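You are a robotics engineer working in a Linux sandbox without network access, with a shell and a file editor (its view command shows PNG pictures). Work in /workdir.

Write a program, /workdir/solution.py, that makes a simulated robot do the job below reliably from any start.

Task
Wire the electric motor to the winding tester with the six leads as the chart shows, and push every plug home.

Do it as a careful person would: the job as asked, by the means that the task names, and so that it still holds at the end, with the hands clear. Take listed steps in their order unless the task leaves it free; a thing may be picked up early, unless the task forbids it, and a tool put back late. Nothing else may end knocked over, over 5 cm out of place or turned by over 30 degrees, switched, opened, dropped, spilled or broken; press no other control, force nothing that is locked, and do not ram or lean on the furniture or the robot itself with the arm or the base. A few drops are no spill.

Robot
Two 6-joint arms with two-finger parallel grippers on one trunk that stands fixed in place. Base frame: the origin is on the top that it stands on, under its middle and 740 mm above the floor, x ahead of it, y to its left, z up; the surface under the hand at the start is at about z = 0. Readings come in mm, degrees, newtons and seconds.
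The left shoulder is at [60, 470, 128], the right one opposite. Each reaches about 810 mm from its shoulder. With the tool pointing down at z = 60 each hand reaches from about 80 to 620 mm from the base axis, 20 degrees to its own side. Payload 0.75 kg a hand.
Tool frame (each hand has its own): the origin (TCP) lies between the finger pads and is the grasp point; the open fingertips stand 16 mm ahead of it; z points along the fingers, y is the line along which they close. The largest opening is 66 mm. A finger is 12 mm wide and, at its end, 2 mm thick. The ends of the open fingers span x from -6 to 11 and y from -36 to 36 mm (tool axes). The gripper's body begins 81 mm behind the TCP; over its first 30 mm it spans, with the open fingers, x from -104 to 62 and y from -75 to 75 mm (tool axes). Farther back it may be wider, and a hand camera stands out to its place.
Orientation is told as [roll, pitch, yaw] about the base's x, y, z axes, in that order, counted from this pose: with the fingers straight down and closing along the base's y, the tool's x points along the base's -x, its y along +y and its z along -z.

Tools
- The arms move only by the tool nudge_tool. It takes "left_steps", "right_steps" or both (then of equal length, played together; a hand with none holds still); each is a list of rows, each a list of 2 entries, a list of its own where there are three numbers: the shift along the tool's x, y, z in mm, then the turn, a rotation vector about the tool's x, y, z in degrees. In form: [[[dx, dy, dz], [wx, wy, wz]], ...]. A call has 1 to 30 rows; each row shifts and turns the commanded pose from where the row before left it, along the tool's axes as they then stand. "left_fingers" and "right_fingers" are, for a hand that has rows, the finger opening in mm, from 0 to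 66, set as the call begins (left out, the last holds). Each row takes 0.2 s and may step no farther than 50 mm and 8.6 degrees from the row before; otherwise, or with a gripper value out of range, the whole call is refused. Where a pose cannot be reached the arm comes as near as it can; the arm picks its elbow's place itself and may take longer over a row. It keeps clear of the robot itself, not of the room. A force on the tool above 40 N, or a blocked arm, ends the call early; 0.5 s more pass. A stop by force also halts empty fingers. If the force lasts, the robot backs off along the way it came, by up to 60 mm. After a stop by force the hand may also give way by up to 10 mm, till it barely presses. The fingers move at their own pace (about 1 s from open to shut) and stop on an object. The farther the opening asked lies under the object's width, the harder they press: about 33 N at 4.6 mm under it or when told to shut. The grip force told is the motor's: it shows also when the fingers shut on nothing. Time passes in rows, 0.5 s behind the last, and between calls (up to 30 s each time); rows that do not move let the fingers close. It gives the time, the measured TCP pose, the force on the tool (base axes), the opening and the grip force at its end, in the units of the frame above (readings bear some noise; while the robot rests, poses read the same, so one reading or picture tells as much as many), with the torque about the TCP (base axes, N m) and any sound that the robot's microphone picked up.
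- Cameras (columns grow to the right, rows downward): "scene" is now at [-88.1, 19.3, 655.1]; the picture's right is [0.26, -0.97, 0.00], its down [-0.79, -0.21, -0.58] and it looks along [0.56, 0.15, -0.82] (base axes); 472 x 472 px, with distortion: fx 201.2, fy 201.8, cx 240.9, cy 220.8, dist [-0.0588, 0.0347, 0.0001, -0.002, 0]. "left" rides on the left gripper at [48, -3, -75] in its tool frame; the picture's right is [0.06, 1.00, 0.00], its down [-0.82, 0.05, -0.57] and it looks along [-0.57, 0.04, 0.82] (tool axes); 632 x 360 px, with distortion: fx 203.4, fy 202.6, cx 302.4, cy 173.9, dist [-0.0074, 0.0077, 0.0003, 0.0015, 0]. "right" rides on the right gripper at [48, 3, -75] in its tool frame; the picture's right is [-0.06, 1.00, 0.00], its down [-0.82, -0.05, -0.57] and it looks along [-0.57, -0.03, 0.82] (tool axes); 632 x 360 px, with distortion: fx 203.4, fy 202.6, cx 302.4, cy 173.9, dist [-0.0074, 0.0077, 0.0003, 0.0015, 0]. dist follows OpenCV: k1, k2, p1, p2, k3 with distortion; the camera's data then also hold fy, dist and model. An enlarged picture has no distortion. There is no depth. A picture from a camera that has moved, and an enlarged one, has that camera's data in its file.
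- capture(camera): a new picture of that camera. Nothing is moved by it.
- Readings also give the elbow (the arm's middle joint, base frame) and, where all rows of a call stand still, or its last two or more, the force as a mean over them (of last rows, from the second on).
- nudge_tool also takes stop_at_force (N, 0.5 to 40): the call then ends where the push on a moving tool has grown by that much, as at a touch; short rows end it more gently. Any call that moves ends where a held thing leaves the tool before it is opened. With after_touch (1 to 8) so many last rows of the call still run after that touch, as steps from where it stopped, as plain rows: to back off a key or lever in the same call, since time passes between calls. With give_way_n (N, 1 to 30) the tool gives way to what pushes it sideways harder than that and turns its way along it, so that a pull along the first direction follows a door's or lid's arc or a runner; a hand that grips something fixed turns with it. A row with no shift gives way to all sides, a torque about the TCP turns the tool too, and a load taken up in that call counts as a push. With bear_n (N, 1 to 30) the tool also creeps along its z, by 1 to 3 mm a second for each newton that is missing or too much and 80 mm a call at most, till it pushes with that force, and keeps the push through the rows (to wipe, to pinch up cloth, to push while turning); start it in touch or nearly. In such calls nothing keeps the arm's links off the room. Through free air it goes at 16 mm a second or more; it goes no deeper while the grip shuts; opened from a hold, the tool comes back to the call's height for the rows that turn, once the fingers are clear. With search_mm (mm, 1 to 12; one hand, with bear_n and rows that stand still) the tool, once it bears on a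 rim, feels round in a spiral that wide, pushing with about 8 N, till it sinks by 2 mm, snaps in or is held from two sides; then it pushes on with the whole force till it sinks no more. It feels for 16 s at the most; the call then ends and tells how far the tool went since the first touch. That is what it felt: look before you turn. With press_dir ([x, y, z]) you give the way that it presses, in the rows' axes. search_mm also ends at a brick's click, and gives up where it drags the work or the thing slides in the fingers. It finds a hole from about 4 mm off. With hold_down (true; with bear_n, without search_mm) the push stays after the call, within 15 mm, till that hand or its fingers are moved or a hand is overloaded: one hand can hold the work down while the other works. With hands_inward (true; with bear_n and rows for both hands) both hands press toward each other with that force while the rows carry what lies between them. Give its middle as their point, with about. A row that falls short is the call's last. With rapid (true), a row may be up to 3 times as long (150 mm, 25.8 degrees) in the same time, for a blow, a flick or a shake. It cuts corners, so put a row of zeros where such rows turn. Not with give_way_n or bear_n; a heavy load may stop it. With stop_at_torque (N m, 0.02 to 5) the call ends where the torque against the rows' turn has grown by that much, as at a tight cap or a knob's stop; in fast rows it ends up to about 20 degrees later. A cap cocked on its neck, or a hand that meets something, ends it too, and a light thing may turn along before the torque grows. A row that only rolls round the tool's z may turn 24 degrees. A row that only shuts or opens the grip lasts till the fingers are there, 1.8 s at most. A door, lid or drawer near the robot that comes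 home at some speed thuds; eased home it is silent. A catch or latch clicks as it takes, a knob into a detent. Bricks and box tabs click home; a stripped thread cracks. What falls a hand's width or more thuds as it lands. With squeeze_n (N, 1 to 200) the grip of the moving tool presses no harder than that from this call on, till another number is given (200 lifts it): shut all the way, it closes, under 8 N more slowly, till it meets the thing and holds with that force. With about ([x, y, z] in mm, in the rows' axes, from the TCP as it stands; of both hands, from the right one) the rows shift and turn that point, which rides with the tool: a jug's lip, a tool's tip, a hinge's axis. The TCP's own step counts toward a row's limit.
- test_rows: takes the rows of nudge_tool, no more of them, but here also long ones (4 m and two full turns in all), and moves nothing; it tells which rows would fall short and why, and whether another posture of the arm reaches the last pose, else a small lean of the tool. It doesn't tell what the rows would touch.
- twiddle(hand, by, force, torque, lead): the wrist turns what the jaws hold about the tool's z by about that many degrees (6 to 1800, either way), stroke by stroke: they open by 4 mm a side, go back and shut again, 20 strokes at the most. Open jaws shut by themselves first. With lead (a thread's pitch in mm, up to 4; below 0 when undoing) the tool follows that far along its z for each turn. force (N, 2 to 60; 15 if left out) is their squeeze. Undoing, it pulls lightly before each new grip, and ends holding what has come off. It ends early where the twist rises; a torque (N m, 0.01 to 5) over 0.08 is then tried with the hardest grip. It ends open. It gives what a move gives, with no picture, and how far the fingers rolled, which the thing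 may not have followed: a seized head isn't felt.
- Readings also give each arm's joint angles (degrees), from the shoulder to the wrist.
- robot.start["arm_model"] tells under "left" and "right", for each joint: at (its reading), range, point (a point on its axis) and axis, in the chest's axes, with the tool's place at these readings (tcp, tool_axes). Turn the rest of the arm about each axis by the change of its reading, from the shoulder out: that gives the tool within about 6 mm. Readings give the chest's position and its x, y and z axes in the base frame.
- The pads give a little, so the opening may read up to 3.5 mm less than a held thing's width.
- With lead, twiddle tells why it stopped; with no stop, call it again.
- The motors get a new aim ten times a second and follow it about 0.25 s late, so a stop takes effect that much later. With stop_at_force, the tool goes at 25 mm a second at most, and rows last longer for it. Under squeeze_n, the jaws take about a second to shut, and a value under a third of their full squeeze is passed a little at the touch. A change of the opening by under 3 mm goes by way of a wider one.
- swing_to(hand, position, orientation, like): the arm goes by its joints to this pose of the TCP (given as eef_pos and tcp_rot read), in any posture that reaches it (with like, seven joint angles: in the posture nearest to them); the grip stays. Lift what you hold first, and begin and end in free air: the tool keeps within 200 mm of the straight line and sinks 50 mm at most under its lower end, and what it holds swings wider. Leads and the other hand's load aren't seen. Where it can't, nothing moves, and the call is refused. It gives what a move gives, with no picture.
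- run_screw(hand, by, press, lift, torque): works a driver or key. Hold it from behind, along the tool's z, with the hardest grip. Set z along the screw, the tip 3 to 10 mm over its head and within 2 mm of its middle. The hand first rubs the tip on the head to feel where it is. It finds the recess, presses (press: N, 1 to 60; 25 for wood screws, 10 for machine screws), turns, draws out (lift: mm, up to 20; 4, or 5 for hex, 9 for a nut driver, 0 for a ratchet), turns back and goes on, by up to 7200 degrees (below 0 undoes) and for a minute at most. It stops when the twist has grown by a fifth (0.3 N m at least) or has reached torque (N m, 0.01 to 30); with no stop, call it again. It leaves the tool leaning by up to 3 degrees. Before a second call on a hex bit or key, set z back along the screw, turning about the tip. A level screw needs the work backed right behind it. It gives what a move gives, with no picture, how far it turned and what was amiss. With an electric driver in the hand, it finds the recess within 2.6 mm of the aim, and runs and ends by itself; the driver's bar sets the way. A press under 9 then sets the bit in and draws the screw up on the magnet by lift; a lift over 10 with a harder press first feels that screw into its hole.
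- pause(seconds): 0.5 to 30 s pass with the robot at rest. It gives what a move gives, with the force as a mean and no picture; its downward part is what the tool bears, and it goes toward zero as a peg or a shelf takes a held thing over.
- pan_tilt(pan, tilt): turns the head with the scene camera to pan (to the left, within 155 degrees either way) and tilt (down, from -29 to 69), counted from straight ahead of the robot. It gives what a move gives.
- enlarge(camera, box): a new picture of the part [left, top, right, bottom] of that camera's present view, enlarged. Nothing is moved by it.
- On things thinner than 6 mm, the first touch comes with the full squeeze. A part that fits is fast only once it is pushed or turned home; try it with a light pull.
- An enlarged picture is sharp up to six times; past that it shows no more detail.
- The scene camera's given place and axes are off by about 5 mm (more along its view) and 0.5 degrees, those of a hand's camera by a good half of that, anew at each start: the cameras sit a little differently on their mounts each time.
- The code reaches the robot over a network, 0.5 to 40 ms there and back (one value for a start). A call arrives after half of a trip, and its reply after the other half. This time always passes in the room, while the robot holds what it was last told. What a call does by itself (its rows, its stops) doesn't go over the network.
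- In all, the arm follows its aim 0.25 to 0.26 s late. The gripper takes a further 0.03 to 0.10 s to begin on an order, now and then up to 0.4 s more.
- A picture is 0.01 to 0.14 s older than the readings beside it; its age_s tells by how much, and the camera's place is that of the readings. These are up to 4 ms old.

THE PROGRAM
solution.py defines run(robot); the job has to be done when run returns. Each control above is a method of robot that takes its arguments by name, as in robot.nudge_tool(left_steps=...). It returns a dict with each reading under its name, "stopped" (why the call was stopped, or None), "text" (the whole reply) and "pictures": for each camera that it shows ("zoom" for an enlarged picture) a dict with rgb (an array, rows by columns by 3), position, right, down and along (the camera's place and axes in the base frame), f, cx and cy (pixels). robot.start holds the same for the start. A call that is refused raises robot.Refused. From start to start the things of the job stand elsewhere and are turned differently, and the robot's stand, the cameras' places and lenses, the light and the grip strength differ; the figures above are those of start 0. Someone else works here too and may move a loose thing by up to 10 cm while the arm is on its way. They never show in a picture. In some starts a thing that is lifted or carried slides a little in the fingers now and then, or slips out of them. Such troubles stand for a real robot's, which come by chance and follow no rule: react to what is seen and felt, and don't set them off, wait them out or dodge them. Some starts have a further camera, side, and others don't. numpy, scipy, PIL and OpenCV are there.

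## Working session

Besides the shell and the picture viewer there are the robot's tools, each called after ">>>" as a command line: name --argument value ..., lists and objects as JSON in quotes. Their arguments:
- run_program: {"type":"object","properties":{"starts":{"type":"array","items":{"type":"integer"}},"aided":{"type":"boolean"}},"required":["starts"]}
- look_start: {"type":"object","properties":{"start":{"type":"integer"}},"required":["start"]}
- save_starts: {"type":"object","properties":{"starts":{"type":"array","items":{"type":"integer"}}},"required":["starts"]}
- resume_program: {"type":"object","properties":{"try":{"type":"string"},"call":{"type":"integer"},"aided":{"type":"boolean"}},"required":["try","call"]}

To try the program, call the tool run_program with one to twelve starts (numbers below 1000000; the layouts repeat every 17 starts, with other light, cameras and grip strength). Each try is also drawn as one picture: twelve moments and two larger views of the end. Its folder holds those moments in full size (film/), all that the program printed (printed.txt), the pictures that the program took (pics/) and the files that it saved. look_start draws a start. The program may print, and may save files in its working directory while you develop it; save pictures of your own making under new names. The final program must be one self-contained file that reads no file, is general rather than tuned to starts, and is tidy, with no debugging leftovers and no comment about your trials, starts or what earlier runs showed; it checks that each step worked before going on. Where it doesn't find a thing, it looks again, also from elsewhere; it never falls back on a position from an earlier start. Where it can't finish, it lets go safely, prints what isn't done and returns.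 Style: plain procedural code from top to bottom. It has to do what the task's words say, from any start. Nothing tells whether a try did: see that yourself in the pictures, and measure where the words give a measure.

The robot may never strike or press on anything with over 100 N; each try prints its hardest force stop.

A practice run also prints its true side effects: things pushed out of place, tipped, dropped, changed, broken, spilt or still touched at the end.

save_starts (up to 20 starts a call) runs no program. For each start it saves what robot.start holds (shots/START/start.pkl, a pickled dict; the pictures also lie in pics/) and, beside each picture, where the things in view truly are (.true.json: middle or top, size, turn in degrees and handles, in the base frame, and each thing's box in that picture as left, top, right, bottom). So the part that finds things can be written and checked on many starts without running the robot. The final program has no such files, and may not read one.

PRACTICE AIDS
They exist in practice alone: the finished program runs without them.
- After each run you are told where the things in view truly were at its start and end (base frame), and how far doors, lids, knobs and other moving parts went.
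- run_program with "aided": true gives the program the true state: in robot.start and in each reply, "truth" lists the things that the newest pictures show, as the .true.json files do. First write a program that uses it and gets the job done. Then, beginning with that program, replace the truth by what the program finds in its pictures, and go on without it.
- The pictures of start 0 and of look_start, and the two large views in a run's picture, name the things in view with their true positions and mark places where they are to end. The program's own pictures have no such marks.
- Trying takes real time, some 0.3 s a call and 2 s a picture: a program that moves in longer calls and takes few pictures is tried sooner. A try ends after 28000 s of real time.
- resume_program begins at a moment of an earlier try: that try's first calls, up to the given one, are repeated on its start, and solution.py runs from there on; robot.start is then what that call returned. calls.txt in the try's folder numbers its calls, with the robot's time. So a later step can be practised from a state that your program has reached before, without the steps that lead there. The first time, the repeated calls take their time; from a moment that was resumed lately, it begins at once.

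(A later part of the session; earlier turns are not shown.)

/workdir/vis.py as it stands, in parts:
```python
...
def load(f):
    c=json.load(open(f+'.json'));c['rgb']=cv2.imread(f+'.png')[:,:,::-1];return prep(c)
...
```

>>> run_program --starts '[12,13,14,15,16]'

```text
start 12: the program ran to its end; ended at 38 s after 32 calls; force stops 0; side effects: none; picture: runs/010_start12/film.png
truly, at the start (base frame, mm): red lead middle [268.0, 111.0, 2.0]; red plug middle [273.0, 392.0, 6.0], turned 178.0 degrees; red plug middle [264.0, -170.0, 6.0], turned 178.0 degrees; brown lead middle [301.0, -10.0, 2.0]; brown plug middle [297.0, 271.0, 6.0], turned 180.0 degrees; brown plug middle [307.0, -291.0, 6.0], turned 180.0 degrees; blue lead middle [326.0, 130.0, 2.0]; blue plug middle [332.0, 410.0, 6.0], turned 178.0 degrees; blue plug middle [321.0, -151.0, 6.0], turned 178.0 degrees; black lead middle [369.0, -29.0, 2.0]; black plug middle [357.0, 252.0, 6.0], turned -179.0 degrees; black plug middle [382.0, -309.0, 6.0], turned -179.0 degrees; yellow lead middle [405.0, 59.0, 2.0]; yellow plug middle [416.0, 340.0, 6.0], turned 177.0 degrees; yellow plug middle [394.0, -222.0, 6.0], turned 177.0 degrees; electric motor middle [494.0, 153.0, 73.0], turned -88.0 degrees
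truly, at the end (base frame, mm): grey lead middle [202.0, 37.0, 2.0]; grey plug middle [223.0, -243.0, 6.0], turned -177.0 degrees; red lead middle [268.0, 111.0, 2.0]; red plug middle [273.0, 392.0, 6.0], turned 178.0 degrees; red plug middle [264.0, -170.0, 6.0], turned 178.0 degrees; brown lead middle [301.0, -10.0, 2.0]; brown plug middle [297.0, 271.0, 6.0], turned 180.0 degrees; brown plug middle [307.0, -291.0, 6.0], turned 180.0 degrees; blue lead middle [326.0, 130.0, 2.0]; blue plug middle [332.0, 410.0, 6.0], turned 178.0 degrees; blue plug middle [321.0, -151.0, 6.0], turned 178.0 degrees; black lead middle [369.0, -29.0, 2.0]; black plug middle [357.0, 252.0, 6.0], turned -179.0 degrees; black plug middle [382.0, -309.0, 6.0], turned -179.0 degrees; yellow lead middle [405.0, 59.0, 2.0]; yellow plug middle [416.0, 340.0, 6.0], turned 177.0 degrees

start 13: the program ran to its end; ended at 35 s after 32 calls; force stops 0; side effects: none; picture: runs/010_start13/film.png
truly, at the start (base frame, mm): grey lead middle [198.0, 2.0, 3.0]; grey plug middle [150.0, 267.0, 6.0], turned 173.0 degrees; grey plug middle [238.0, -262.0, 6.0], turned 163.0 degrees; red lead middle [196.0, 73.0, 2.0]; red plug middle [203.0, 354.0, 6.0], turned 178.0 degrees; red plug middle [189.0, -207.0, 6.0], turned 178.0 degrees; brown lead middle [280.0, 69.0, 2.0]; brown plug middle [282.0, 350.0, 6.0], turned 178.0 degrees; brown plug middle [279.0, -212.0, 6.0], turned 178.0 degrees; blue lead middle [316.0, 135.0, 2.0]; blue plug middle [311.0, 415.0, 6.0], turned -180.0 degrees; blue plug middle [322.0, -146.0, 6.0], turned -180.0 degrees; black lead middle [363.0, 4.0, 2.0]; black plug middle [405.0, 282.0, 6.0], turned 170.0 degrees; black plug middle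 [322.0, -274.0, 6.0], turned 170.0 degrees; yellow lead middle [443.0, 189.0, 2.0]
truly, at the end (base frame, mm): grey lead middle [198.0, 2.0, 3.0]; grey plug middle [150.0, 267.0, 6.0], turned 173.0 degrees; grey plug middle [238.0, -262.0, 6.0], turned 163.0 degrees; red lead middle [196.0, 73.0, 2.0]; red plug middle [203.0, 354.0, 6.0], turned 178.0 degrees; red plug middle [189.0, -207.0, 6.0], turned 178.0 degrees; brown lead middle [280.0, 69.0, 2.0]; brown plug middle [282.0, 350.0, 6.0], turned 178.0 degrees; brown plug middle [279.0, -212.0, 6.0], turned 178.0 degrees; blue lead middle [316.0, 135.0, 2.0]; blue plug middle [311.0, 415.0, 6.0], turned -180.0 degrees; blue plug middle [322.0, -146.0, 6.0], turned -180.0 degrees; black lead middle [363.0, 4.0, 2.0]; black plug middle [405.0, 282.0, 6.0], turned 170.0 degrees; black plug middle [322.0, -274.0, 6.0], turned 170.0 degrees; yellow lead middle [443.0, 189.0, 2.0]

start 14: the program ran to its end; ended at 39 s after 32 calls; force stops 0; side effects: none; picture: runs/010_start14/film.png
truly, at the start (base frame, mm): grey lead middle [176.0, -71.0, 2.0]; grey plug middle [206.0, 209.0, 6.0], turned 174.0 degrees; grey plug middle [147.0, -350.0, 6.0], turned 173.0 degrees; red lead middle [181.0, 2.0, 3.0]; red plug middle [168.0, 277.0, 6.0], turned 170.0 degrees; red plug middle [192.0, -275.0, 6.0], turned 173.0 degrees; brown lead middle [387.0, 95.0, 2.0]; brown plug middle [352.0, 371.0, 6.0], turned -175.0 degrees; brown plug middle [420.0, -183.0, 6.0], turned -174.0 degrees; blue lead middle [320.0, 115.0, 4.0]; blue plug middle [321.0, 393.0, 6.0], turned 168.0 degrees; blue plug middle [315.0, -164.0, 6.0], turned 172.0 degrees; black lead middle [275.0, -61.0, 2.0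]; black plug middle [342.0, 208.0, 6.0], turned 144.0 degrees; black plug middle [241.0, -338.0, 6.0], turned 169.0 degrees; yellow lead middle [394.0, 88.0, 3.0]
truly, at the end (base frame, mm): grey lead middle [176.0, -71.0, 2.0]; grey plug middle [206.0, 209.0, 6.0], turned 174.0 degrees; grey plug middle [147.0, -350.0, 6.0], turned 173.0 degrees; red lead middle [181.0, 2.0, 3.0]; red plug middle [168.0, 277.0, 6.0], turned 170.0 degrees; red plug middle [192.0, -275.0, 6.0], turned 173.0 degrees; brown lead middle [387.0, 95.0, 2.0]; brown plug middle [352.0, 371.0, 6.0], turned -175.0 degrees; brown plug middle [420.0, -183.0, 6.0], turned -174.0 degrees; blue lead middle [320.0, 115.0, 4.0]; blue plug middle [321.0, 393.0, 6.0], turned 168.0 degrees; blue plug middle [315.0, -164.0, 6.0], turned 172.0 degrees; black lead middle [275.0, -61.0, 2.0]; black plug middle [342.0, 208.0, 6.0], turned 144.0 degrees; black plug middle [241.0, -338.0, 6.0], turned 169.0 degrees; yellow lead middle [394.0, 88.0, 3.0]

start 15: the program ran to its end; ended at 36 s after 32 calls; force stops 0; side effects: none; picture: runs/010_start15/film.png
truly, at the start (base frame, mm): grey lead middle [111.0, -11.0, 2.0]; grey plug middle [149.0, 268.0, 6.0], turned 171.0 degrees; grey plug middle [72.0, -289.0, 6.0], turned 171.0 degrees; red lead middle [199.0, 97.0, 2.0]; red plug middle [197.0, 378.0, 6.0], turned 179.0 degrees; red plug middle [201.0, -184.0, 6.0], turned 179.0 degrees; brown lead middle [238.0, 62.0, 2.0]; brown plug middle [239.0, 343.0, 6.0], turned 179.0 degrees; brown plug middle [239.0, -219.0, 6.0], turned 179.0 degrees; blue lead middle [267.0, 125.0, 2.0]; blue plug middle [267.0, 406.0, 6.0], turned 179.0 degrees; blue plug middle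 [269.0, -156.0, 6.0], turned 179.0 degrees; black lead middle [297.0, 28.0, 2.0]; black plug middle [297.0, 309.0, 6.0], turned 179.0 degrees; black plug middle [298.0, -253.0, 6.0], turned 179.0 degrees; yellow lead middle [366.0, 91.0, 2.0]
truly, at the end (base frame, mm): grey lead middle [111.0, -11.0, 2.0]; grey plug middle [149.0, 268.0, 6.0], turned 171.0 degrees; grey plug middle [72.0, -289.0, 6.0], turned 171.0 degrees; red lead middle [199.0, 97.0, 2.0]; red plug middle [197.0, 378.0, 6.0], turned 179.0 degrees; red plug middle [201.0, -184.0, 6.0], turned 179.0 degrees; brown lead middle [238.0, 62.0, 2.0]; brown plug middle [239.0, 343.0, 6.0], turned 179.0 degrees; brown plug middle [239.0, -219.0, 6.0], turned 179.0 degrees; blue lead middle [267.0, 125.0, 2.0]; blue plug middle [267.0, 406.0, 6.0], turned 179.0 degrees; blue plug middle [269.0, -156.0, 6.0], turned 179.0 degrees; black lead middle [297.0, 28.0, 2.0]; black plug middle [297.0, 309.0, 6.0], turned 179.0 degrees; black plug middle [298.0, -253.0, 6.0], turned 179.0 degrees; yellow lead middle [366.0, 91.0, 2.0]

start 16: the program ran to its end; ended at 39 s after 32 calls; force stops 0; side effects: none; picture: runs/010_start16/film.png
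truly, at the start (base frame, mm): grey lead middle [118.0, 76.0, 2.0]; grey plug middle [107.0, 357.0, 6.0], turned -179.0 degrees; grey plug middle [129.0, -204.0, 6.0], turned -179.0 degrees; red lead middle [88.0, -19.0, 2.0]; red plug middle [68.0, 261.0, 6.0], turned -177.0 degrees; red plug middle [110.0, -299.0, 6.0], turned -177.0 degrees; brown lead middle [166.0, 47.0, 2.0]; brown plug middle [175.0, 328.0, 6.0], turned 177.0 degrees; brown plug middle [159.0, -234.0, 6.0], turned 177.0 degrees; blue lead middle [233.0, 107.0, 2.0]; blue plug middle [248.0, 387.0, 6.0], turned 174.0 degrees; blue plug middle [223.0, -173.0, 6.0], turned 176.0 degrees; black lead middle [287.0, 13.0, 2.0]; black plug middle [265.0, 292.0, 6.0], turned 177.0 degrees; black plug middle [325.0, -265.0, 6.0], turned -173.0 degrees; yellow lead middle [327.0, 150.0, 3.0]
truly, at the end (base frame, mm): grey lead middle [118.0, 76.0, 2.0]; grey plug middle [107.0, 357.0, 6.0], turned -179.0 degrees; grey plug middle [129.0, -204.0, 6.0], turned -179.0 degrees; red lead middle [88.0, -19.0, 2.0]; red plug middle [68.0, 261.0, 6.0], turned -177.0 degrees; red plug middle [110.0, -299.0, 6.0], turned -177.0 degrees; brown lead middle [166.0, 47.0, 2.0]; brown plug middle [175.0, 328.0, 6.0], turned 177.0 degrees; brown plug middle [159.0, -234.0, 6.0], turned 177.0 degrees; blue lead middle [233.0, 107.0, 2.0]; blue plug middle [248.0, 387.0, 6.0], turned 174.0 degrees; blue plug middle [223.0, -173.0, 6.0], turned 176.0 degrees; black lead middle [287.0, 13.0, 2.0]; black plug middle [265.0, 292.0, 6.0], turned 177.0 degrees; black plug middle [325.0, -265.0, 6.0], turned -173.0 degrees; yellow lead middle [327.0, 150.0, 3.0]
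```

```bash
cd /workdir && ls && cat src/p1_arm.py
```

```text
an1.py
an2.py
an3.py
dev0.py
e1.py
e2.py
e3.py
e4.py
e5.py
e6.py
edges.pkl
kin.py
lib0.py
mont.py
obs.pkl
pics
runs
shots
solution.py
src
start0
t1.py
t2.py
t3.py
t4.py
t5.py
v
vis.py
"""Wire the motor to the winding tester. Lengths are in mm, angles in degrees."""
import cv2
import numpy as np

UP = np.array([0., 0., 1.])
JOINTS = [0, 1, 3, 4, 5, 6]
LEAN = 11.31                           # of the upper arm when the shoulder reads zero
CAMERA = np.array([48., 0., -75.])     # tool frame
TIP = np.array([9.6, 0., 16.])         # leading corner of the fingertips, tool frame


# ---------------------------------------------------------------- geometry

def unit(v):
    return np.asarray(v, float) / np.linalg.norm(v)


def turn(vector):
    return cv2.Rodrigues(np.radians(np.asarray(vector, float)))[0]


def turn_of(matrix):
    return np.degrees(cv2.Rodrigues(matrix)[0].ravel())


def about_y(angle):
    c, s = np.cos(np.radians(angle)), np.sin(np.radians(angle))
    return np.array([[c, 0, s], [0, 1, 0], [-s, 0, c]])


def about_z(angle):
    c, s = np.cos(np.radians(angle)), np.sin(np.radians(angle))
    return np.array([[c, -s, 0], [s, c, 0], [0, 0, 1]])


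def heading(v):
    return np.degrees(np.arctan2(v[1], v[0]))


def tool_axes(yaw, tilt, lean=0.):
    """Fingers down, tilted forward along the heading yaw and leant about that heading."""
    return about_z(yaw) @ turn([lean, 0, 0]) @ about_y(180 - tilt)


def links(arm, q):
    """The tool's place and axes, and a point on and the direction of each joint's axis."""
    upper, fore, hand = arm["lengths"]
    a = about_z(q[0])
    b = a @ about_y(q[1] + q[2])
    c = b @ about_z(q[3])
    axes = c @ about_y(q[4]) @ about_z(q[5])
    elbow = arm["shoulder"] + upper * (a @ about_y(q[1] + LEAN))[:, 2]
    wrist = elbow + fore * b[:, 2]
    return (wrist + hand * axes[:, 2], axes,
            np.array([arm["shoulder"], arm["shoulder"], elbow, wrist, wrist, wrist]),
            np.array([a[:, 2], a[:, 1], a[:, 1], b[:, 2], c[:, 1], axes[:, 2]]))


def forward(arm, q):
    return links(arm, q)[:2]


def postures(arm, place, axes):
    """The joint angles that give a pose, whatever the joints' ranges."""
    upper, fore, hand = arm["lengths"]
    d = place - hand * axes[:, 2] - arm["shoulder"]
    r = np.linalg.norm(d)
    if not 60 < r < upper + fore - 0.1:
        return []
    slope = np.degrees(np.arctan2(np.hypot(d[0], d[1]), d[2]))
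    first = slope - np.degrees(np.arccos((upper**2 + r**2 - fore**2) / (2 * upper * r))) - LEAN
    second = slope + np.degrees(np.arccos((fore**2 + r**2 - upper**2) / (2 * fore * r)))
    w = (about_z(heading(d)) @ about_y(second)).T @ axes
    return [np.array([heading(d), first, second - first, heading(s * w[:2, 2]),
                      s * np.degrees(np.arccos(np.clip(w[2, 2], -1, 1))),
                      heading([-s * w[2, 0], s * w[2, 1]])]) for s in (1, -1)]


def nearest_posture(arm, place, axes, near):
    found = [near + (q - near + 180) % 360 - 180 for q in postures(arm, place, axes)]
    return min(found, key=lambda q: np.abs(q - near).sum(), default=None)


def joint_room(arm, q):
    """How far a true posture stays from the joints' ends and from a stretched wrist."""
    read = q - arm["offset"]
    return min((read - arm["range"][:, 0]).min(), (arm["range"][:, 1] - read).min(), q[4] - 15)


def inverse(arm, place, axes, room=3.):
    found = postures(arm, place, axes)
    if not found:
        return None
    q = (found[0] - arm["offset"] + 180) % 360 - 180 + arm["offset"]
    return q if joint_room(arm, q) >= room else None


# ---------------------------------------------------------------- the arms

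def make_arm(robot, name):
    model = robot.start["arm_model"][name]
    points = np.array(model["point"]) + robot.start["chest position"]
    ends = [points[1], points[3], points[5], np.add(model["tcp"], robot.start["chest position"])]
    side = 1 if name == "left" else -1
    arm = dict(robot=robot, name=name, side=side, shoulder=points[1],
               lengths=np.round(np.linalg.norm(np.diff(ends, axis=0), axis=1)),
               range=np.array(model["range"])[JOINTS], signs=np.array([-side, 1, 1, -side, 1, -side]),
               offset=np.zeros(6), mount=np.zeros(6), drag=np.zeros((2, 6)), obstacles=[])
    take_readings(arm, robot.start)
    arm["aim"] = arm["read"].copy()
    arm["opening"] = arm["width"]
    return arm


def take_readings(arm, reply):
    name = arm["name"]
    roll, pitch, yaw = reply[name + "_tcp_rot"]
    arm["read pose"] = (np.array(reply[name + "_eef_pos"]),
                        about_z(yaw) @ about_y(pitch) @ turn([roll, 0, 0]) @ about_y(180))
    angles = np.array(reply[name + "_joint angles"])[JOINTS] * arm["signs"]
    finer = nearest_posture(arm, *arm["read pose"], angles)
    arm["read"] = angles if finer is None or np.abs(finer - angles).max() > 2 else finer
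    arm["force"] = np.array(reply[name + "_ft_force"])
    arm["width"] = reply[name + "_grip_width"]


def posture(arm):
    return arm["read"] + arm["offset"]


def pose(arm):
    return forward(arm, posture(arm))


def lead_of_aim(arm, q):
    """By how much the aim must lead each joint, moving down and moving up, against sag and friction."""
    _, axes, points, _ = links(arm, q)
    out = about_z(q[0])[:, 0]
    middles = np.array([points[1:3].mean(0), points[2:4].mean(0), points[3] + 85 * axes[:, 2]])
    shoulder = (middles - points[1]) @ out @ [0.0078, 0.0078, 0.0088]
    elbow = (middles[1:] - points[2]) @ out @ [0.0078, 0.0088]
    return arm["drag"] + [[-0.17, -0.34 * shoulder, -0.21 * elbow, -0.3, -0.3, -0.3],
                          [0.17, -0.04 * shoulder, -0.02 * elbow, 0.3, 0.3, 0.3]]


def rows_through(arm, aims):
    """Rows that carry the commanded pose through these joint aims."""
    rows = []
    for a, b in zip([arm["aim"]] + aims, aims):
        count = 1
        while True:
            poses = [forward(arm, a + (b - a) * i / count) for i in range(count + 1)]
            steps = np.array([[one[1].T @ (two[0] - one[0]), turn_of(one[1].T @ two[1])]
                              for one, two in zip(poses, poses[1:])])
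            if (np.linalg.norm(steps, axis=2) < [49, 8.4]).all():
                break
            count += 1
        rows += steps.tolist()
    return rows


def send(arm, aims, fingers=None, rest=0, **options):
    """Move through joint aims. Tells whether the call ran to its end."""
    rows = rows_through(arm, aims) + [[[0, 0, 0], [0, 0, 0]]] * rest
    if fingers is not None:
        options[arm["name"] + "_fingers"] = arm["opening"] = fingers
    for i in range(0, len(rows), 30):
        reply = arm["robot"].nudge_tool(**{arm["name"] + "_steps": rows[i:i + 30]}, **options)
        take_readings(arm, reply)
        if reply["stopped"]:
            print(arm["name"], "hand:", reply["stopped"])
            arm["aim"] = arm["read"].copy()
            return False
    arm["aim"] = aims[-1] if aims else arm["aim"]
    return True


def follow(arm, path, fingers=None, rest=0):
    """Move through true postures, leading each joint by its sag and friction."""
    aims, last = [], posture(arm)
    for q in path:
        down, up = lead_of_aim(arm, q)
        way = np.clip((q - last) / 0.06, -1, 1)
        aims.append(q - arm["offset"] + (up + down) / 2 + way * (up - down) / 2)
        before, last = last, q
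    if not send(arm, aims, fingers, rest):
        return False
    miss = last - posture(arm)
    for j in np.nonzero((posture(arm) - before) * way > 0.15)[0]:
        arm["drag"][int(way[j] > 0), j] += 0.6 * np.clip(miss[j], -0.4, 0.4)
        arm["drag"][int(way[j] < 0), j] += 0.2 * np.clip(miss[j], -0.4, 0.4)
    return True
```

```bash
cd /workdir && cat src/p2_face.py dev0.py e6.py
```

```text
# ---------------------------------------------------------------- pictures

def camera_of(arm, q, on_tool):
    """The hand camera's true place and axes in a true posture."""
    place, axes = forward(arm, q)
    return dict(at=place + axes @ (on_tool["at"] + arm["mount"][:3]),
                axes=axes @ turn(arm["mount"][3:]) @ on_tool["axes"])


def camera_on_tool(arm, shot):
    place, axes = arm["read pose"]
    u, _, v = np.linalg.svd(np.c_[shot["right"], shot["down"], shot["along"]])
    return dict(at=axes.T @ (shot["position"] - place), axes=axes.T @ u @ v,
                f=shot["f"], middle=np.array([shot["cx"], shot["cy"]]))


def project(pic, points):
    c = (points - pic["at"]) @ pic["axes"]
    return c[..., :2] / np.maximum(c[..., 2:], 1.) * pic["f"] + pic["middle"]


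def scale_at(pic, point):
    return pic["f"] / max((point - pic["at"]) @ pic["axes"][:, 2], 1.)


def picture(arm, target, half_width):
    """An enlarged picture that shows half_width to either side of a place."""
    view = dict(arm["lens"], **camera_of(arm, posture(arm), arm["lens"]))
    size = arm["frame"]
    half = np.clip(half_width * scale_at(view, target), size[0] / 12, size[0] / 2) * size / size[0]
    middle = np.clip(project(view, target), half, size - half)
    box = [int(v) for v in np.r_[middle - half, middle + half]]
    shot = arm["robot"].enlarge(camera=arm["name"], box=box)["pictures"]["zoom"]
    lens = dict(camera_on_tool(arm, shot), at=arm["lens"]["at"], axes=arm["lens"]["axes"])
    return dict(lens, **camera_of(arm, posture(arm), lens), image=shot["rgb"].astype(np.float32))


def sample(image, pixels, fill):
    pixels = pixels.astype(np.float32)
    return cv2.remap(image, pixels[..., 0], pixels[..., 1], cv2.INTER_LINEAR, borderValue=(fill,) * 3)


def plane_view(pic, middle, right, down, size, scale, image=None):
    """The picture laid onto a plane, and the place of its first pixel."""
    width, height = int(size[0] * scale), int(size[1] * scale)
    corner = middle - (right * (width - 1) + down * (height - 1)) / 2 / scale
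    lens = np.array([[pic["f"], 0, pic["middle"][0]], [0, pic["f"], pic["middle"][1]], [0, 0, 1]])
    mapping = lens @ pic["axes"].T @ np.c_[right / scale, down / scale, corner - pic["at"]]
    return cv2.warpPerspective(pic["image"] if image is None else image, mapping, (width, height),
                               flags=cv2.INTER_LINEAR | cv2.WARP_INVERSE_MAP), corner


def find_edges(pic, pixels, normals, gap, reach, contrast):
    """Offsets along the outward normals to edges whose log(inside / outside) is like contrast."""
    n, g = int(np.ceil(2 * reach)), max(2, round(2 * gap))
    t = np.arange(-n - 2 * g, n + 2 * g + 1) / 2
    lines = sample(pic["image"], pixels[:, None] + normals[:, None] * t[:, None], -1e6)
    lines = cv2.blur(lines, (g | 1, 1))
    inside, outside = lines[:, g:-3 * g], lines[:, 3 * g:-g]
    ratio = np.log(np.maximum(inside, 0) + 8) - np.log(np.maximum(outside, 0) + 8)
    size = np.linalg.norm(contrast, axis=1)[:, None]
    along = np.einsum("ijk,ik->ij", ratio, contrast) / size
    across = np.sqrt(np.maximum((ratio**2).sum(2) - along**2, 0))
    alike = ((np.minimum(inside, outside).min(2) >= 0) & (along > 0.35 * size)
             & (along < 1.7 * size + 0.1) & (across < 0.12 + 0.3 * along))
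    slope = np.einsum("ijk,ik->ij", lines[:, 2 * g - 1:-2 * g - 1] - lines[:, 2 * g + 1:1 - 2 * g], contrast)
    score = np.where(alike, slope * np.exp(-0.5 * (t[2 * g:-2 * g] / reach)**2), 0)
    best, rows = np.clip(score.argmax(1), 1, 2 * n - 1), np.arange(len(pixels))
    a, b, c = slope[rows, best - 1], slope[rows, best], slope[rows, best + 1]
    found = (score[rows, best] > 0) & (b >= 0.97 * np.maximum(a, c))
    return t[best + 2 * g] + 0.25 * np.clip((a - c) / np.minimum(a - 2 * b + c, -1e-6), -2, 2), found


def pose_step(pic, points, normals, offsets, found, pivot, tolerance, stiffness, pull):
    """The shift and turn about pivot that best bring model points onto their edges, and which agree."""
    pixels = project(pic, points)
    moves = list(np.eye(3)) + [np.radians(np.cross(e, points - pivot)) for e in np.eye(3)]
    slopes = np.array([((project(pic, points + m / 100) - pixels) * normals).sum(1) * 100 for m in moves]).T
    step = np.zeros(6)
    for width in tolerance * np.array([4, 2, 1, 1]):
        weights = found / (1 + ((offsets - slopes @ step) / width)**2)**2
        step = np.linalg.solve(slopes.T @ (slopes * weights[:, None]) + stiffness,
                               slopes.T @ (weights * offsets) + stiffness @ pull)
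    return step, found & (np.abs(offsets - slopes @ step) < tolerance)


def fit_outline(pic, outline, place, axes, reaches, stiffness):
    """Fit a model's edges (points, directions with the inside on their left, contrasts) to a picture."""
    points, directions, contrast = outline
    total = np.zeros(6)
    for reach in reaches:
        world, scale = place + points @ axes.T, scale_at(pic, place)
        pixels = project(pic, world)
        along = project(pic, world + 0.1 * directions @ axes.T) - pixels
        normals = np.c_[-along[:, 1], along[:, 0]] / (np.linalg.norm(along, axis=1)[:, None] + 1e-9)
        offsets, found = find_edges(pic, pixels, normals, max(1.5, 0.6 * scale), max(2, reach * scale), contrast)
        step, agree = pose_step(pic, world, normals, offsets, found, place, max(0.7, reach * scale / 4),
                                np.diag(np.repeat(stiffness, 3)), -total)
        place, axes, total = place + step[:3], turn(step[3:]) @ axes, total + step
    return place, axes, agree


# ---------------------------------------------------------------- the two faces with sockets

# A face's axes are right, up and out; its colours are as seen in plain light.
TESTER = dict(name="tester", labels="1 2 3 4 5 6".split(), label_at=25, radius=12., height=43.,
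              sockets=np.array([[37. * (i - 2.5), 0, 0] for i in range(6)]), border=(-114, 114, -35, 59),
              axes=np.array([[0., 0, -1], [-1, 0, 0], [0, 1, 0]]), ground=(125, 125, 113), rim=(45, 70, 90),
              discs=[(78, 48, 35), (128, 28, 25), (32, 32, 32), (138, 112, 18), (97, 100, 103), (28, 55, 108)])
MOTOR = dict(name="motor", labels="W2 U2 V2 U1 V1 W1".split(), label_at=-19, radius=8.5, height=146.,
             sockets=np.array([[u, v, 0.] for v in (23, -23) for u in (-38, 0, 38)]), border=(-58, 58, -56, 40),
             axes=np.array([[0., 1, 0], [-1, 0, 0], [0, 0, 1]]), ground=(205, 203, 180), rim=(75, 110, 135),
             discs=[(48, 52, 52)] * 6)


def face_template(face, scale):
    left, right, bottom, top = face["border"]
    image = np.full((4 * (top - bottom + 8), 4 * (right - left + 8), 3), face["rim"], np.uint8)
    image[16:-16, 16:-16] = face["ground"]
    for (u, v, _), colour, label in zip(face["sockets"], face["discs"], face["labels"]):
        x, y = int(4 * (u - left + 4)), int(4 * (top - v + 4))
        cv2.circle(image, (x, y), int(4 * face["radius"]), colour, -1)
        (width, height), _ = cv2.getTextSize(label, 0, 2.4, 8)
        cv2.putText(image, label, (x - width // 2, y - 4 * face["label_at"] + height // 2 - 3), 0, 2.4, (40,) * 3, 8)
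    image = cv2.resize(image.astype(np.float32), None, fx=scale / 4, fy=scale / 4, interpolation=cv2.INTER_AREA)
    return cv2.GaussianBlur(image, (0, 0), 1.5 * scale)


def circle_outline(middle, radius, contrast, count=36):
    a = np.arange(count) * 2 * np.pi / count
    ring = np.c_[np.cos(a), np.sin(a), 0 * a]
    return middle + radius * ring, np.cross(UP, ring), np.tile(contrast, (count, 1))


def line_outline(start, end, contrast, count=24):
    return (np.linspace(start, end, count + 2)[1:-1], np.tile(unit(np.subtract(end, start)), (count, 1)),
            np.tile(contrast, (count, 1)))


def joined(outlines):
    return [np.vstack(part) for part in zip(*outlines)]


def face_outline(face):
    left, right, bottom, top = face["border"]
    corners = [(left, bottom, 0), (left, top, 0), (right, top, 0), (right, bottom, 0)]
    return joined([circle_outline(socket, face["radius"], np.log(np.divide(colour, face["ground"])))
                   for socket, colour in zip(face["sockets"], face["discs"])]
                  + [line_outline(corners[i - 1], corners[i], np.log(np.divide(face["rim"], face["ground"])))
                     for i in range(4)])


def find_face(pic, face, guess):
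    """Search for a face round a guessed place. Gives its place and axes, or None."""
    scale, trials = 0.4, []
    template = face_template(face, scale)
    image = cv2.GaussianBlur(pic["image"], (0, 0), 1.2 * scale_at(pic, guess))
    for yaw in range(-30, 31, 6):
        axes = about_z(yaw) @ face["axes"]
        for far in 1.05**np.arange(-7, 8):
            view, corner = plane_view(pic, pic["at"] + (guess - pic["at"]) * far, axes[:, 0], -axes[:, 1],
                                      (520, 380), scale, image)
            _, score, _, (x, y) = cv2.minMaxLoc(cv2.matchTemplate(view, template, cv2.TM_CCOEFF_NORMED))
            shift = [x / scale + 4 - face["border"][0], -y / scale - 4 - face["border"][3], 0]
            trials.append((score, corner + axes @ shift, axes))
    for _, place, axes in sorted(trials, key=lambda trial: -trial[0])[:6]:
        place, axes, agree = fit_outline(pic, face_outline(face), place, axes, (6, 6, 4, 3, 2, 1.2, 1.2), (0.01, 0.05))
        if agree.mean() > 0.55:
            return place, axes
    return None

import pickle, time
np.set_printoptions(precision=2,suppress=True,linewidth=200)
LOG=[]
_send=send
def send(arm,aims,*a,**k):
    q0=arm['read'].copy();ok=_send(arm,aims,*a,**k)
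    LOG.append(dict(tag='send',hand=arm['name'],q0=q0,aims=aims,read=arm['read'].copy(),force=arm['force'],ok=ok));return ok
_picture=picture
def picture(arm,*a,**k):
    pic=_picture(arm,*a,**k)
    LOG.append(dict(tag='pic',hand=arm['name'],pic=dict(pic,image=pic['image'].astype(np.uint8)),arm={k:(v.copy() if hasattr(v,'copy') else v) for k,v in arm.items() if k not in('robot','other')},args=a));return pic
def save(): pickle.dump(LOG,open('log.pkl','wb'))
def view_q(arm,target,dist,tilt,yaw,lean=0,ang=9):
    R=tool_axes(yaw,tilt,lean);d=R@about_y(-ang)[:,2]
    return inverse(arm,np.array(target,float)-dist*d-R@CAMERA,R)
VIEWS={'left':[('motor',(500,160,146),280,25,-35),('motor',(500,160,146),230,45,5),('motor',(500,160,146),240,25,-85),('tester',(450,-90,50),380,35,-35),
               ('table',(290,250,6),380,8,-90),('table',(290,440,6),380,0,-90)],
       'right':[('tester',(450,-90,50),380,30,15),('tester',(450,-90,50),280,50,35),('tester',(450,-90,50),280,45,-15),('motor',(500,160,146),330,45,55),
               ('table',(290,-160,6),380,8,90),('table',(290,-330,6),380,0,90)]}
def run(robot):
    arms={n:make_arm(robot,n) for n in('left','right')}
    for a in arms.values():
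        s=robot.start['pictures'][a['name']];a['lens']=camera_on_tool(a,s);a['frame']=np.array(s['rgb'].shape[1::-1],float)
    for a in arms.values(): follow(a,[inverse(a,np.array([280,470*a['side'],330.]),tool_axes(0,0))])
    for n,a in arms.items():
        for name,tg,*v in VIEWS[n]:
            q=view_q(a,tg,*v)
            if q is None: print('no',name,v);continue
            follow(a,[q],rest=1);picture(a,np.array(tg,float),{'motor':150,'tester':190,'table':250}[name]);LOG[-1]['name']=name
            if name=='table':
                p,R=pose(a);picture(a,p+R@[0,0,8],50);LOG[-1]['name']='fingers'
        follow(a,[inverse(a,np.array([280,470*a['side'],330.]),tool_axes(0,0))])
    save()
```

```bash
cd /workdir && cat mont.py && cat t4.py | head -80 && ls runs runs/009_start0 && cat runs/009_start0/printed.txt; cat runs/009_start0/calls.txt
```

```text
import sys, cv2, numpy as np
def mont(files,out,cols=2,w=632,label=True):
    ims=[]
    for f in files:
        im=cv2.imread(f) if isinstance(f,str) else f
        s=w/im.shape[1]
        im=cv2.resize(im,None,fx=s,fy=s,interpolation=cv2.INTER_AREA if s<1 else cv2.INTER_CUBIC)
        if label and isinstance(f,str): cv2.putText(im,f.split('/')[-1][:-4],(3,14),0,0.5,(0,0,255),1)
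        ims.append(im)
    rows=[]
    for i in range(0,len(ims),cols):
        r=ims[i:i+cols]; h=max(x.shape[0] for x in r)
        row=np.zeros((h,w*cols,3),np.uint8)
        for j,x in enumerate(r): row[:x.shape[0],j*w:j*w+x.shape[1]]=x[:,:w]
        rows.append(row)
    cv2.imwrite(out,np.vstack(rows))
if __name__=='__main__':
    mont(sys.argv[4:],sys.argv[1],int(sys.argv[2]),int(sys.argv[3]))
from vis import *
exec(open('kin.py').read())
from scipy.optimize import least_squares
out=pickle.load(open('obs.pkl','rb'))
# collect edge points
D=[]
for s in(1,3):
    d=pickle.load(open(f'runs/008_start{s}/log.pkl','rb'))
    for e in d['log']:
        if e['tag']!='zoom': continue
        pic=prep(e['pic']);ob=[o for o in out[s] if np.allclose(o['cam'][0],pic['at'])]
        if not ob: continue
        ob=ob[0];face=MOTOR if e['name']=='motor' else TESTER
        fit_face(pic,face,ob['p'],ob['A'],(1.5,1.2));uv,nrm,off,good,inl=pic['dbg']
        D.append((s,ob,{k:v for k,v in pic.items() if k not in('img','dbg')},(uv+nrm*off[:,None])[inl],nrm[inl],inl))
pickle.dump(D,open('edges.pkl','wb'))
def faces(g):
    T=dict(TESTER,sockets=np.array([[(i-2.5)*g[0],0] for i in range(6)]),radius=g[1],border=(-g[2],g[2],g[3],g[4]))
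    Mo=dict(MOTOR,sockets=np.array([[u,v] for v in(g[6]/2,-g[6]/2) for u in(-g[5],0,g[5])]),radius=g[7],border=(-g[8],g[8],g[9],g[10]))
    return dict(tester=face_outline(T)[0],motor=face_outline(Mo)[0])
from scipy.sparse import lil_matrix
def res(x):
    F=faces(x[:11]);r=[];pr=[]
    for i,(s,ob,pic,uv,nrm,inl) in enumerate(D):
        X=x[11:67] if s==1 else x[67:123];h=ob['h'];y=X[8:32] if h=='left' else X[32:56]
        P,A=(X[0:3],Rz(X[3])@MOTOR['axes']) if ob['name']=='motor' else (X[4:7],Rz(X[7])@TESTER['axes'])
        z=x[123+6*i:129+6*i]
        p,R=FK(h,ob['q']+y[:6]+z);p0,R0_=ob['pose']
        cp=R0_.T@(ob['cam'][0]-p0)+y[6:9];cR=rm(y[9:12])@R0_.T@ob['cam'][1]
        r.append(((project(dict(pic,at=p+R@cp,axes=R@cR),P+F[ob['name']][inl]@A.T)-uv)*nrm).sum(1)/0.5)
        pr.append(z/np.array([.05,.07,.07,.2,.2,.2]))
    for X in(x[11:67],x[67:123]):
        for y in(X[8:32],X[32:56]): pr+=[y[:6]*.1,y[6:9]*.3,y[9:12]*3,y[12:]]
    return np.r_[np.concatenate(r),np.concatenate(pr)]
x=np.zeros(123+6*len(D));x[:11]=[38,12.3,117,-37,62,38,46,8.5,58,-56,40]
x[11:19]=[509,166,145,0,450,-90,40,-5];x[67:75]=[510,142,146,1,447,-104,42,-1]
for it in range(5):
    r0=res(x);J=np.empty((len(r0),len(x)))
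    for j in range(123):
        e=x.copy();e[j]+=1e-3;J[:,j]=(res(e)-r0)*1e3
    J[:,123:]=0;ofs=np.r_[0,np.cumsum([len(d[3]) for d in D])]
    for j in range(6):
        e=x.copy();e[123+j::6]+=1e-3;dr=(res(e)-r0)*1e3
        for i in range(len(D)):
            J[ofs[i]:ofs[i+1],123+6*i+j]=dr[ofs[i]:ofs[i+1]];J[ofs[-1]+6*i+j,123+6*i+j]=dr[ofs[-1]+6*i+j]
    x-=np.linalg.solve(J.T@J+1e-6*np.eye(len(x)),J.T@r0)
print(np.std(res(x)[:ofs[-1]])*.5,'dims',x[:11])
for X in(x[11:67],x[67:123]): print(X[:8],'\n  ',X[8:20],'\n  ',X[32:44])
print(x[123:].reshape(-1,6).std(0))
runs:
002_start1
003_start1
004_start1
005_start1
006_start1
007_start1
008_start1
008_start3
009_start0
009_start1
009_start10
009_start11
009_start2
009_start3
009_start4
009_start5
009_start6
009_start7
009_start8
009_start9
010_start12
010_start13
010_start14
010_start15
010_start16

runs/009_start0:
calls.txt
film
film.png
log.pkl
pics
printed.txt
solution.py
1 1.1 s nudge_tool
2 1.9 s nudge_tool
3 4.2 s nudge_tool
4 4.2 s enlarge
5 6.3 s nudge_tool
6 6.3 s enlarge
7 10.2 s nudge_tool
8 10.2 s enlarge
9 12.6 s nudge_tool
10 12.6 s enlarge
11 15.1 s nudge_tool
12 15.1 s enlarge
13 15.1 s enlarge
14 16.6 s nudge_tool
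15 16.6 s enlarge
16 16.7 s enlarge
17 19.4 s nudge_tool
18 22.1 s nudge_tool
19 22.1 s enlarge
20 23.6 s nudge_tool
21 23.6 s enlarge
22 25.8 s nudge_tool
23 25.8 s enlarge
24 28.5 s nudge_tool
25 28.5 s enlarge
26 30.6 s nudge_tool
27 30.6 s enlarge
28 30.7 s enlarge
29 32.0 s nudge_tool
30 32.0 s enlarge
31 32.0 s enlarge
32 34.7 s nudge_tool
```

```bash
cd /workdir && cat > off.py <<'EOF'
# offline helpers
import pickle, glob, json, sys, time, os
def load_parts(*names):
    g={}
    exec(compile(''.join(open('/workdir/src/'+n).read() for n in names),'parts','exec'),g); return g
def logof(s,pat=('009','010')):
    for p in pat:
        f=f'/workdir/runs/{p}_start{s}/log.pkl'
        if os.path.exists(f): return pickle.load(open(f,'rb'))
def fpic(e):
    import numpy as np
    return dict(e['pic'],image=e['pic']['image'].astype(np.float32))
def grid(ims,out,cols,w):
    import cv2, numpy as np
    ims=[cv2.resize(np.clip(i,0,255).astype(np.uint8),(w,int(round(i.shape[0]*w/i.shape[1]))),interpolation=cv2.INTER_AREA if i.shape[1]>w else cv2.INTER_CUBIC) for i in ims]
    h=max(i.shape[0] for i in ims);rows=(len(ims)+cols-1)//cols
    o=np.zeros((rows*(h+3),cols*(w+3),3),np.uint8)
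    for k,i in enumerate(ims):
        if i.ndim==2:i=np.dstack([i]*3)
        o[k//cols*(h+3):k//cols*(h+3)+i.shape[0],k%cols*(w+3):k%cols*(w+3)+w]=i
    cv2.imwrite('/workdir/v/'+out+'.png',o[...,::-1])
EOF
python -c "
from off import *
L=logof(0)
P=[e for e in L if e['tag']=='pic']
for e in P: print(e['hand'],e['name'],e['pic']['image'].shape,e['pic']['f'])
grid([e['pic']['image'] for e in P],'a',4,480)
"
```

```text
left motor (357, 632, 3) 523.6
left motor (357, 632, 3) 427.8
left motor (357, 632, 3) 451.7
left tester (357, 632, 3) 555.5
left table (357, 632, 3) 422.8
left fingers (357, 632, 3) 591.5
left table (357, 632, 3) 425.3
left fingers (357, 632, 3) 591.5
right tester (357, 632, 3) 559.8
right tester (357, 632, 3) 415.5
right tester (357, 632, 3) 410.7
right motor (357, 632, 3) 617.3
right table (357, 632, 3) 427.8
right fingers (357, 632, 3) 596.5
right table (357, 632, 3) 427.8
right fingers (357, 632, 3) 596.5
```

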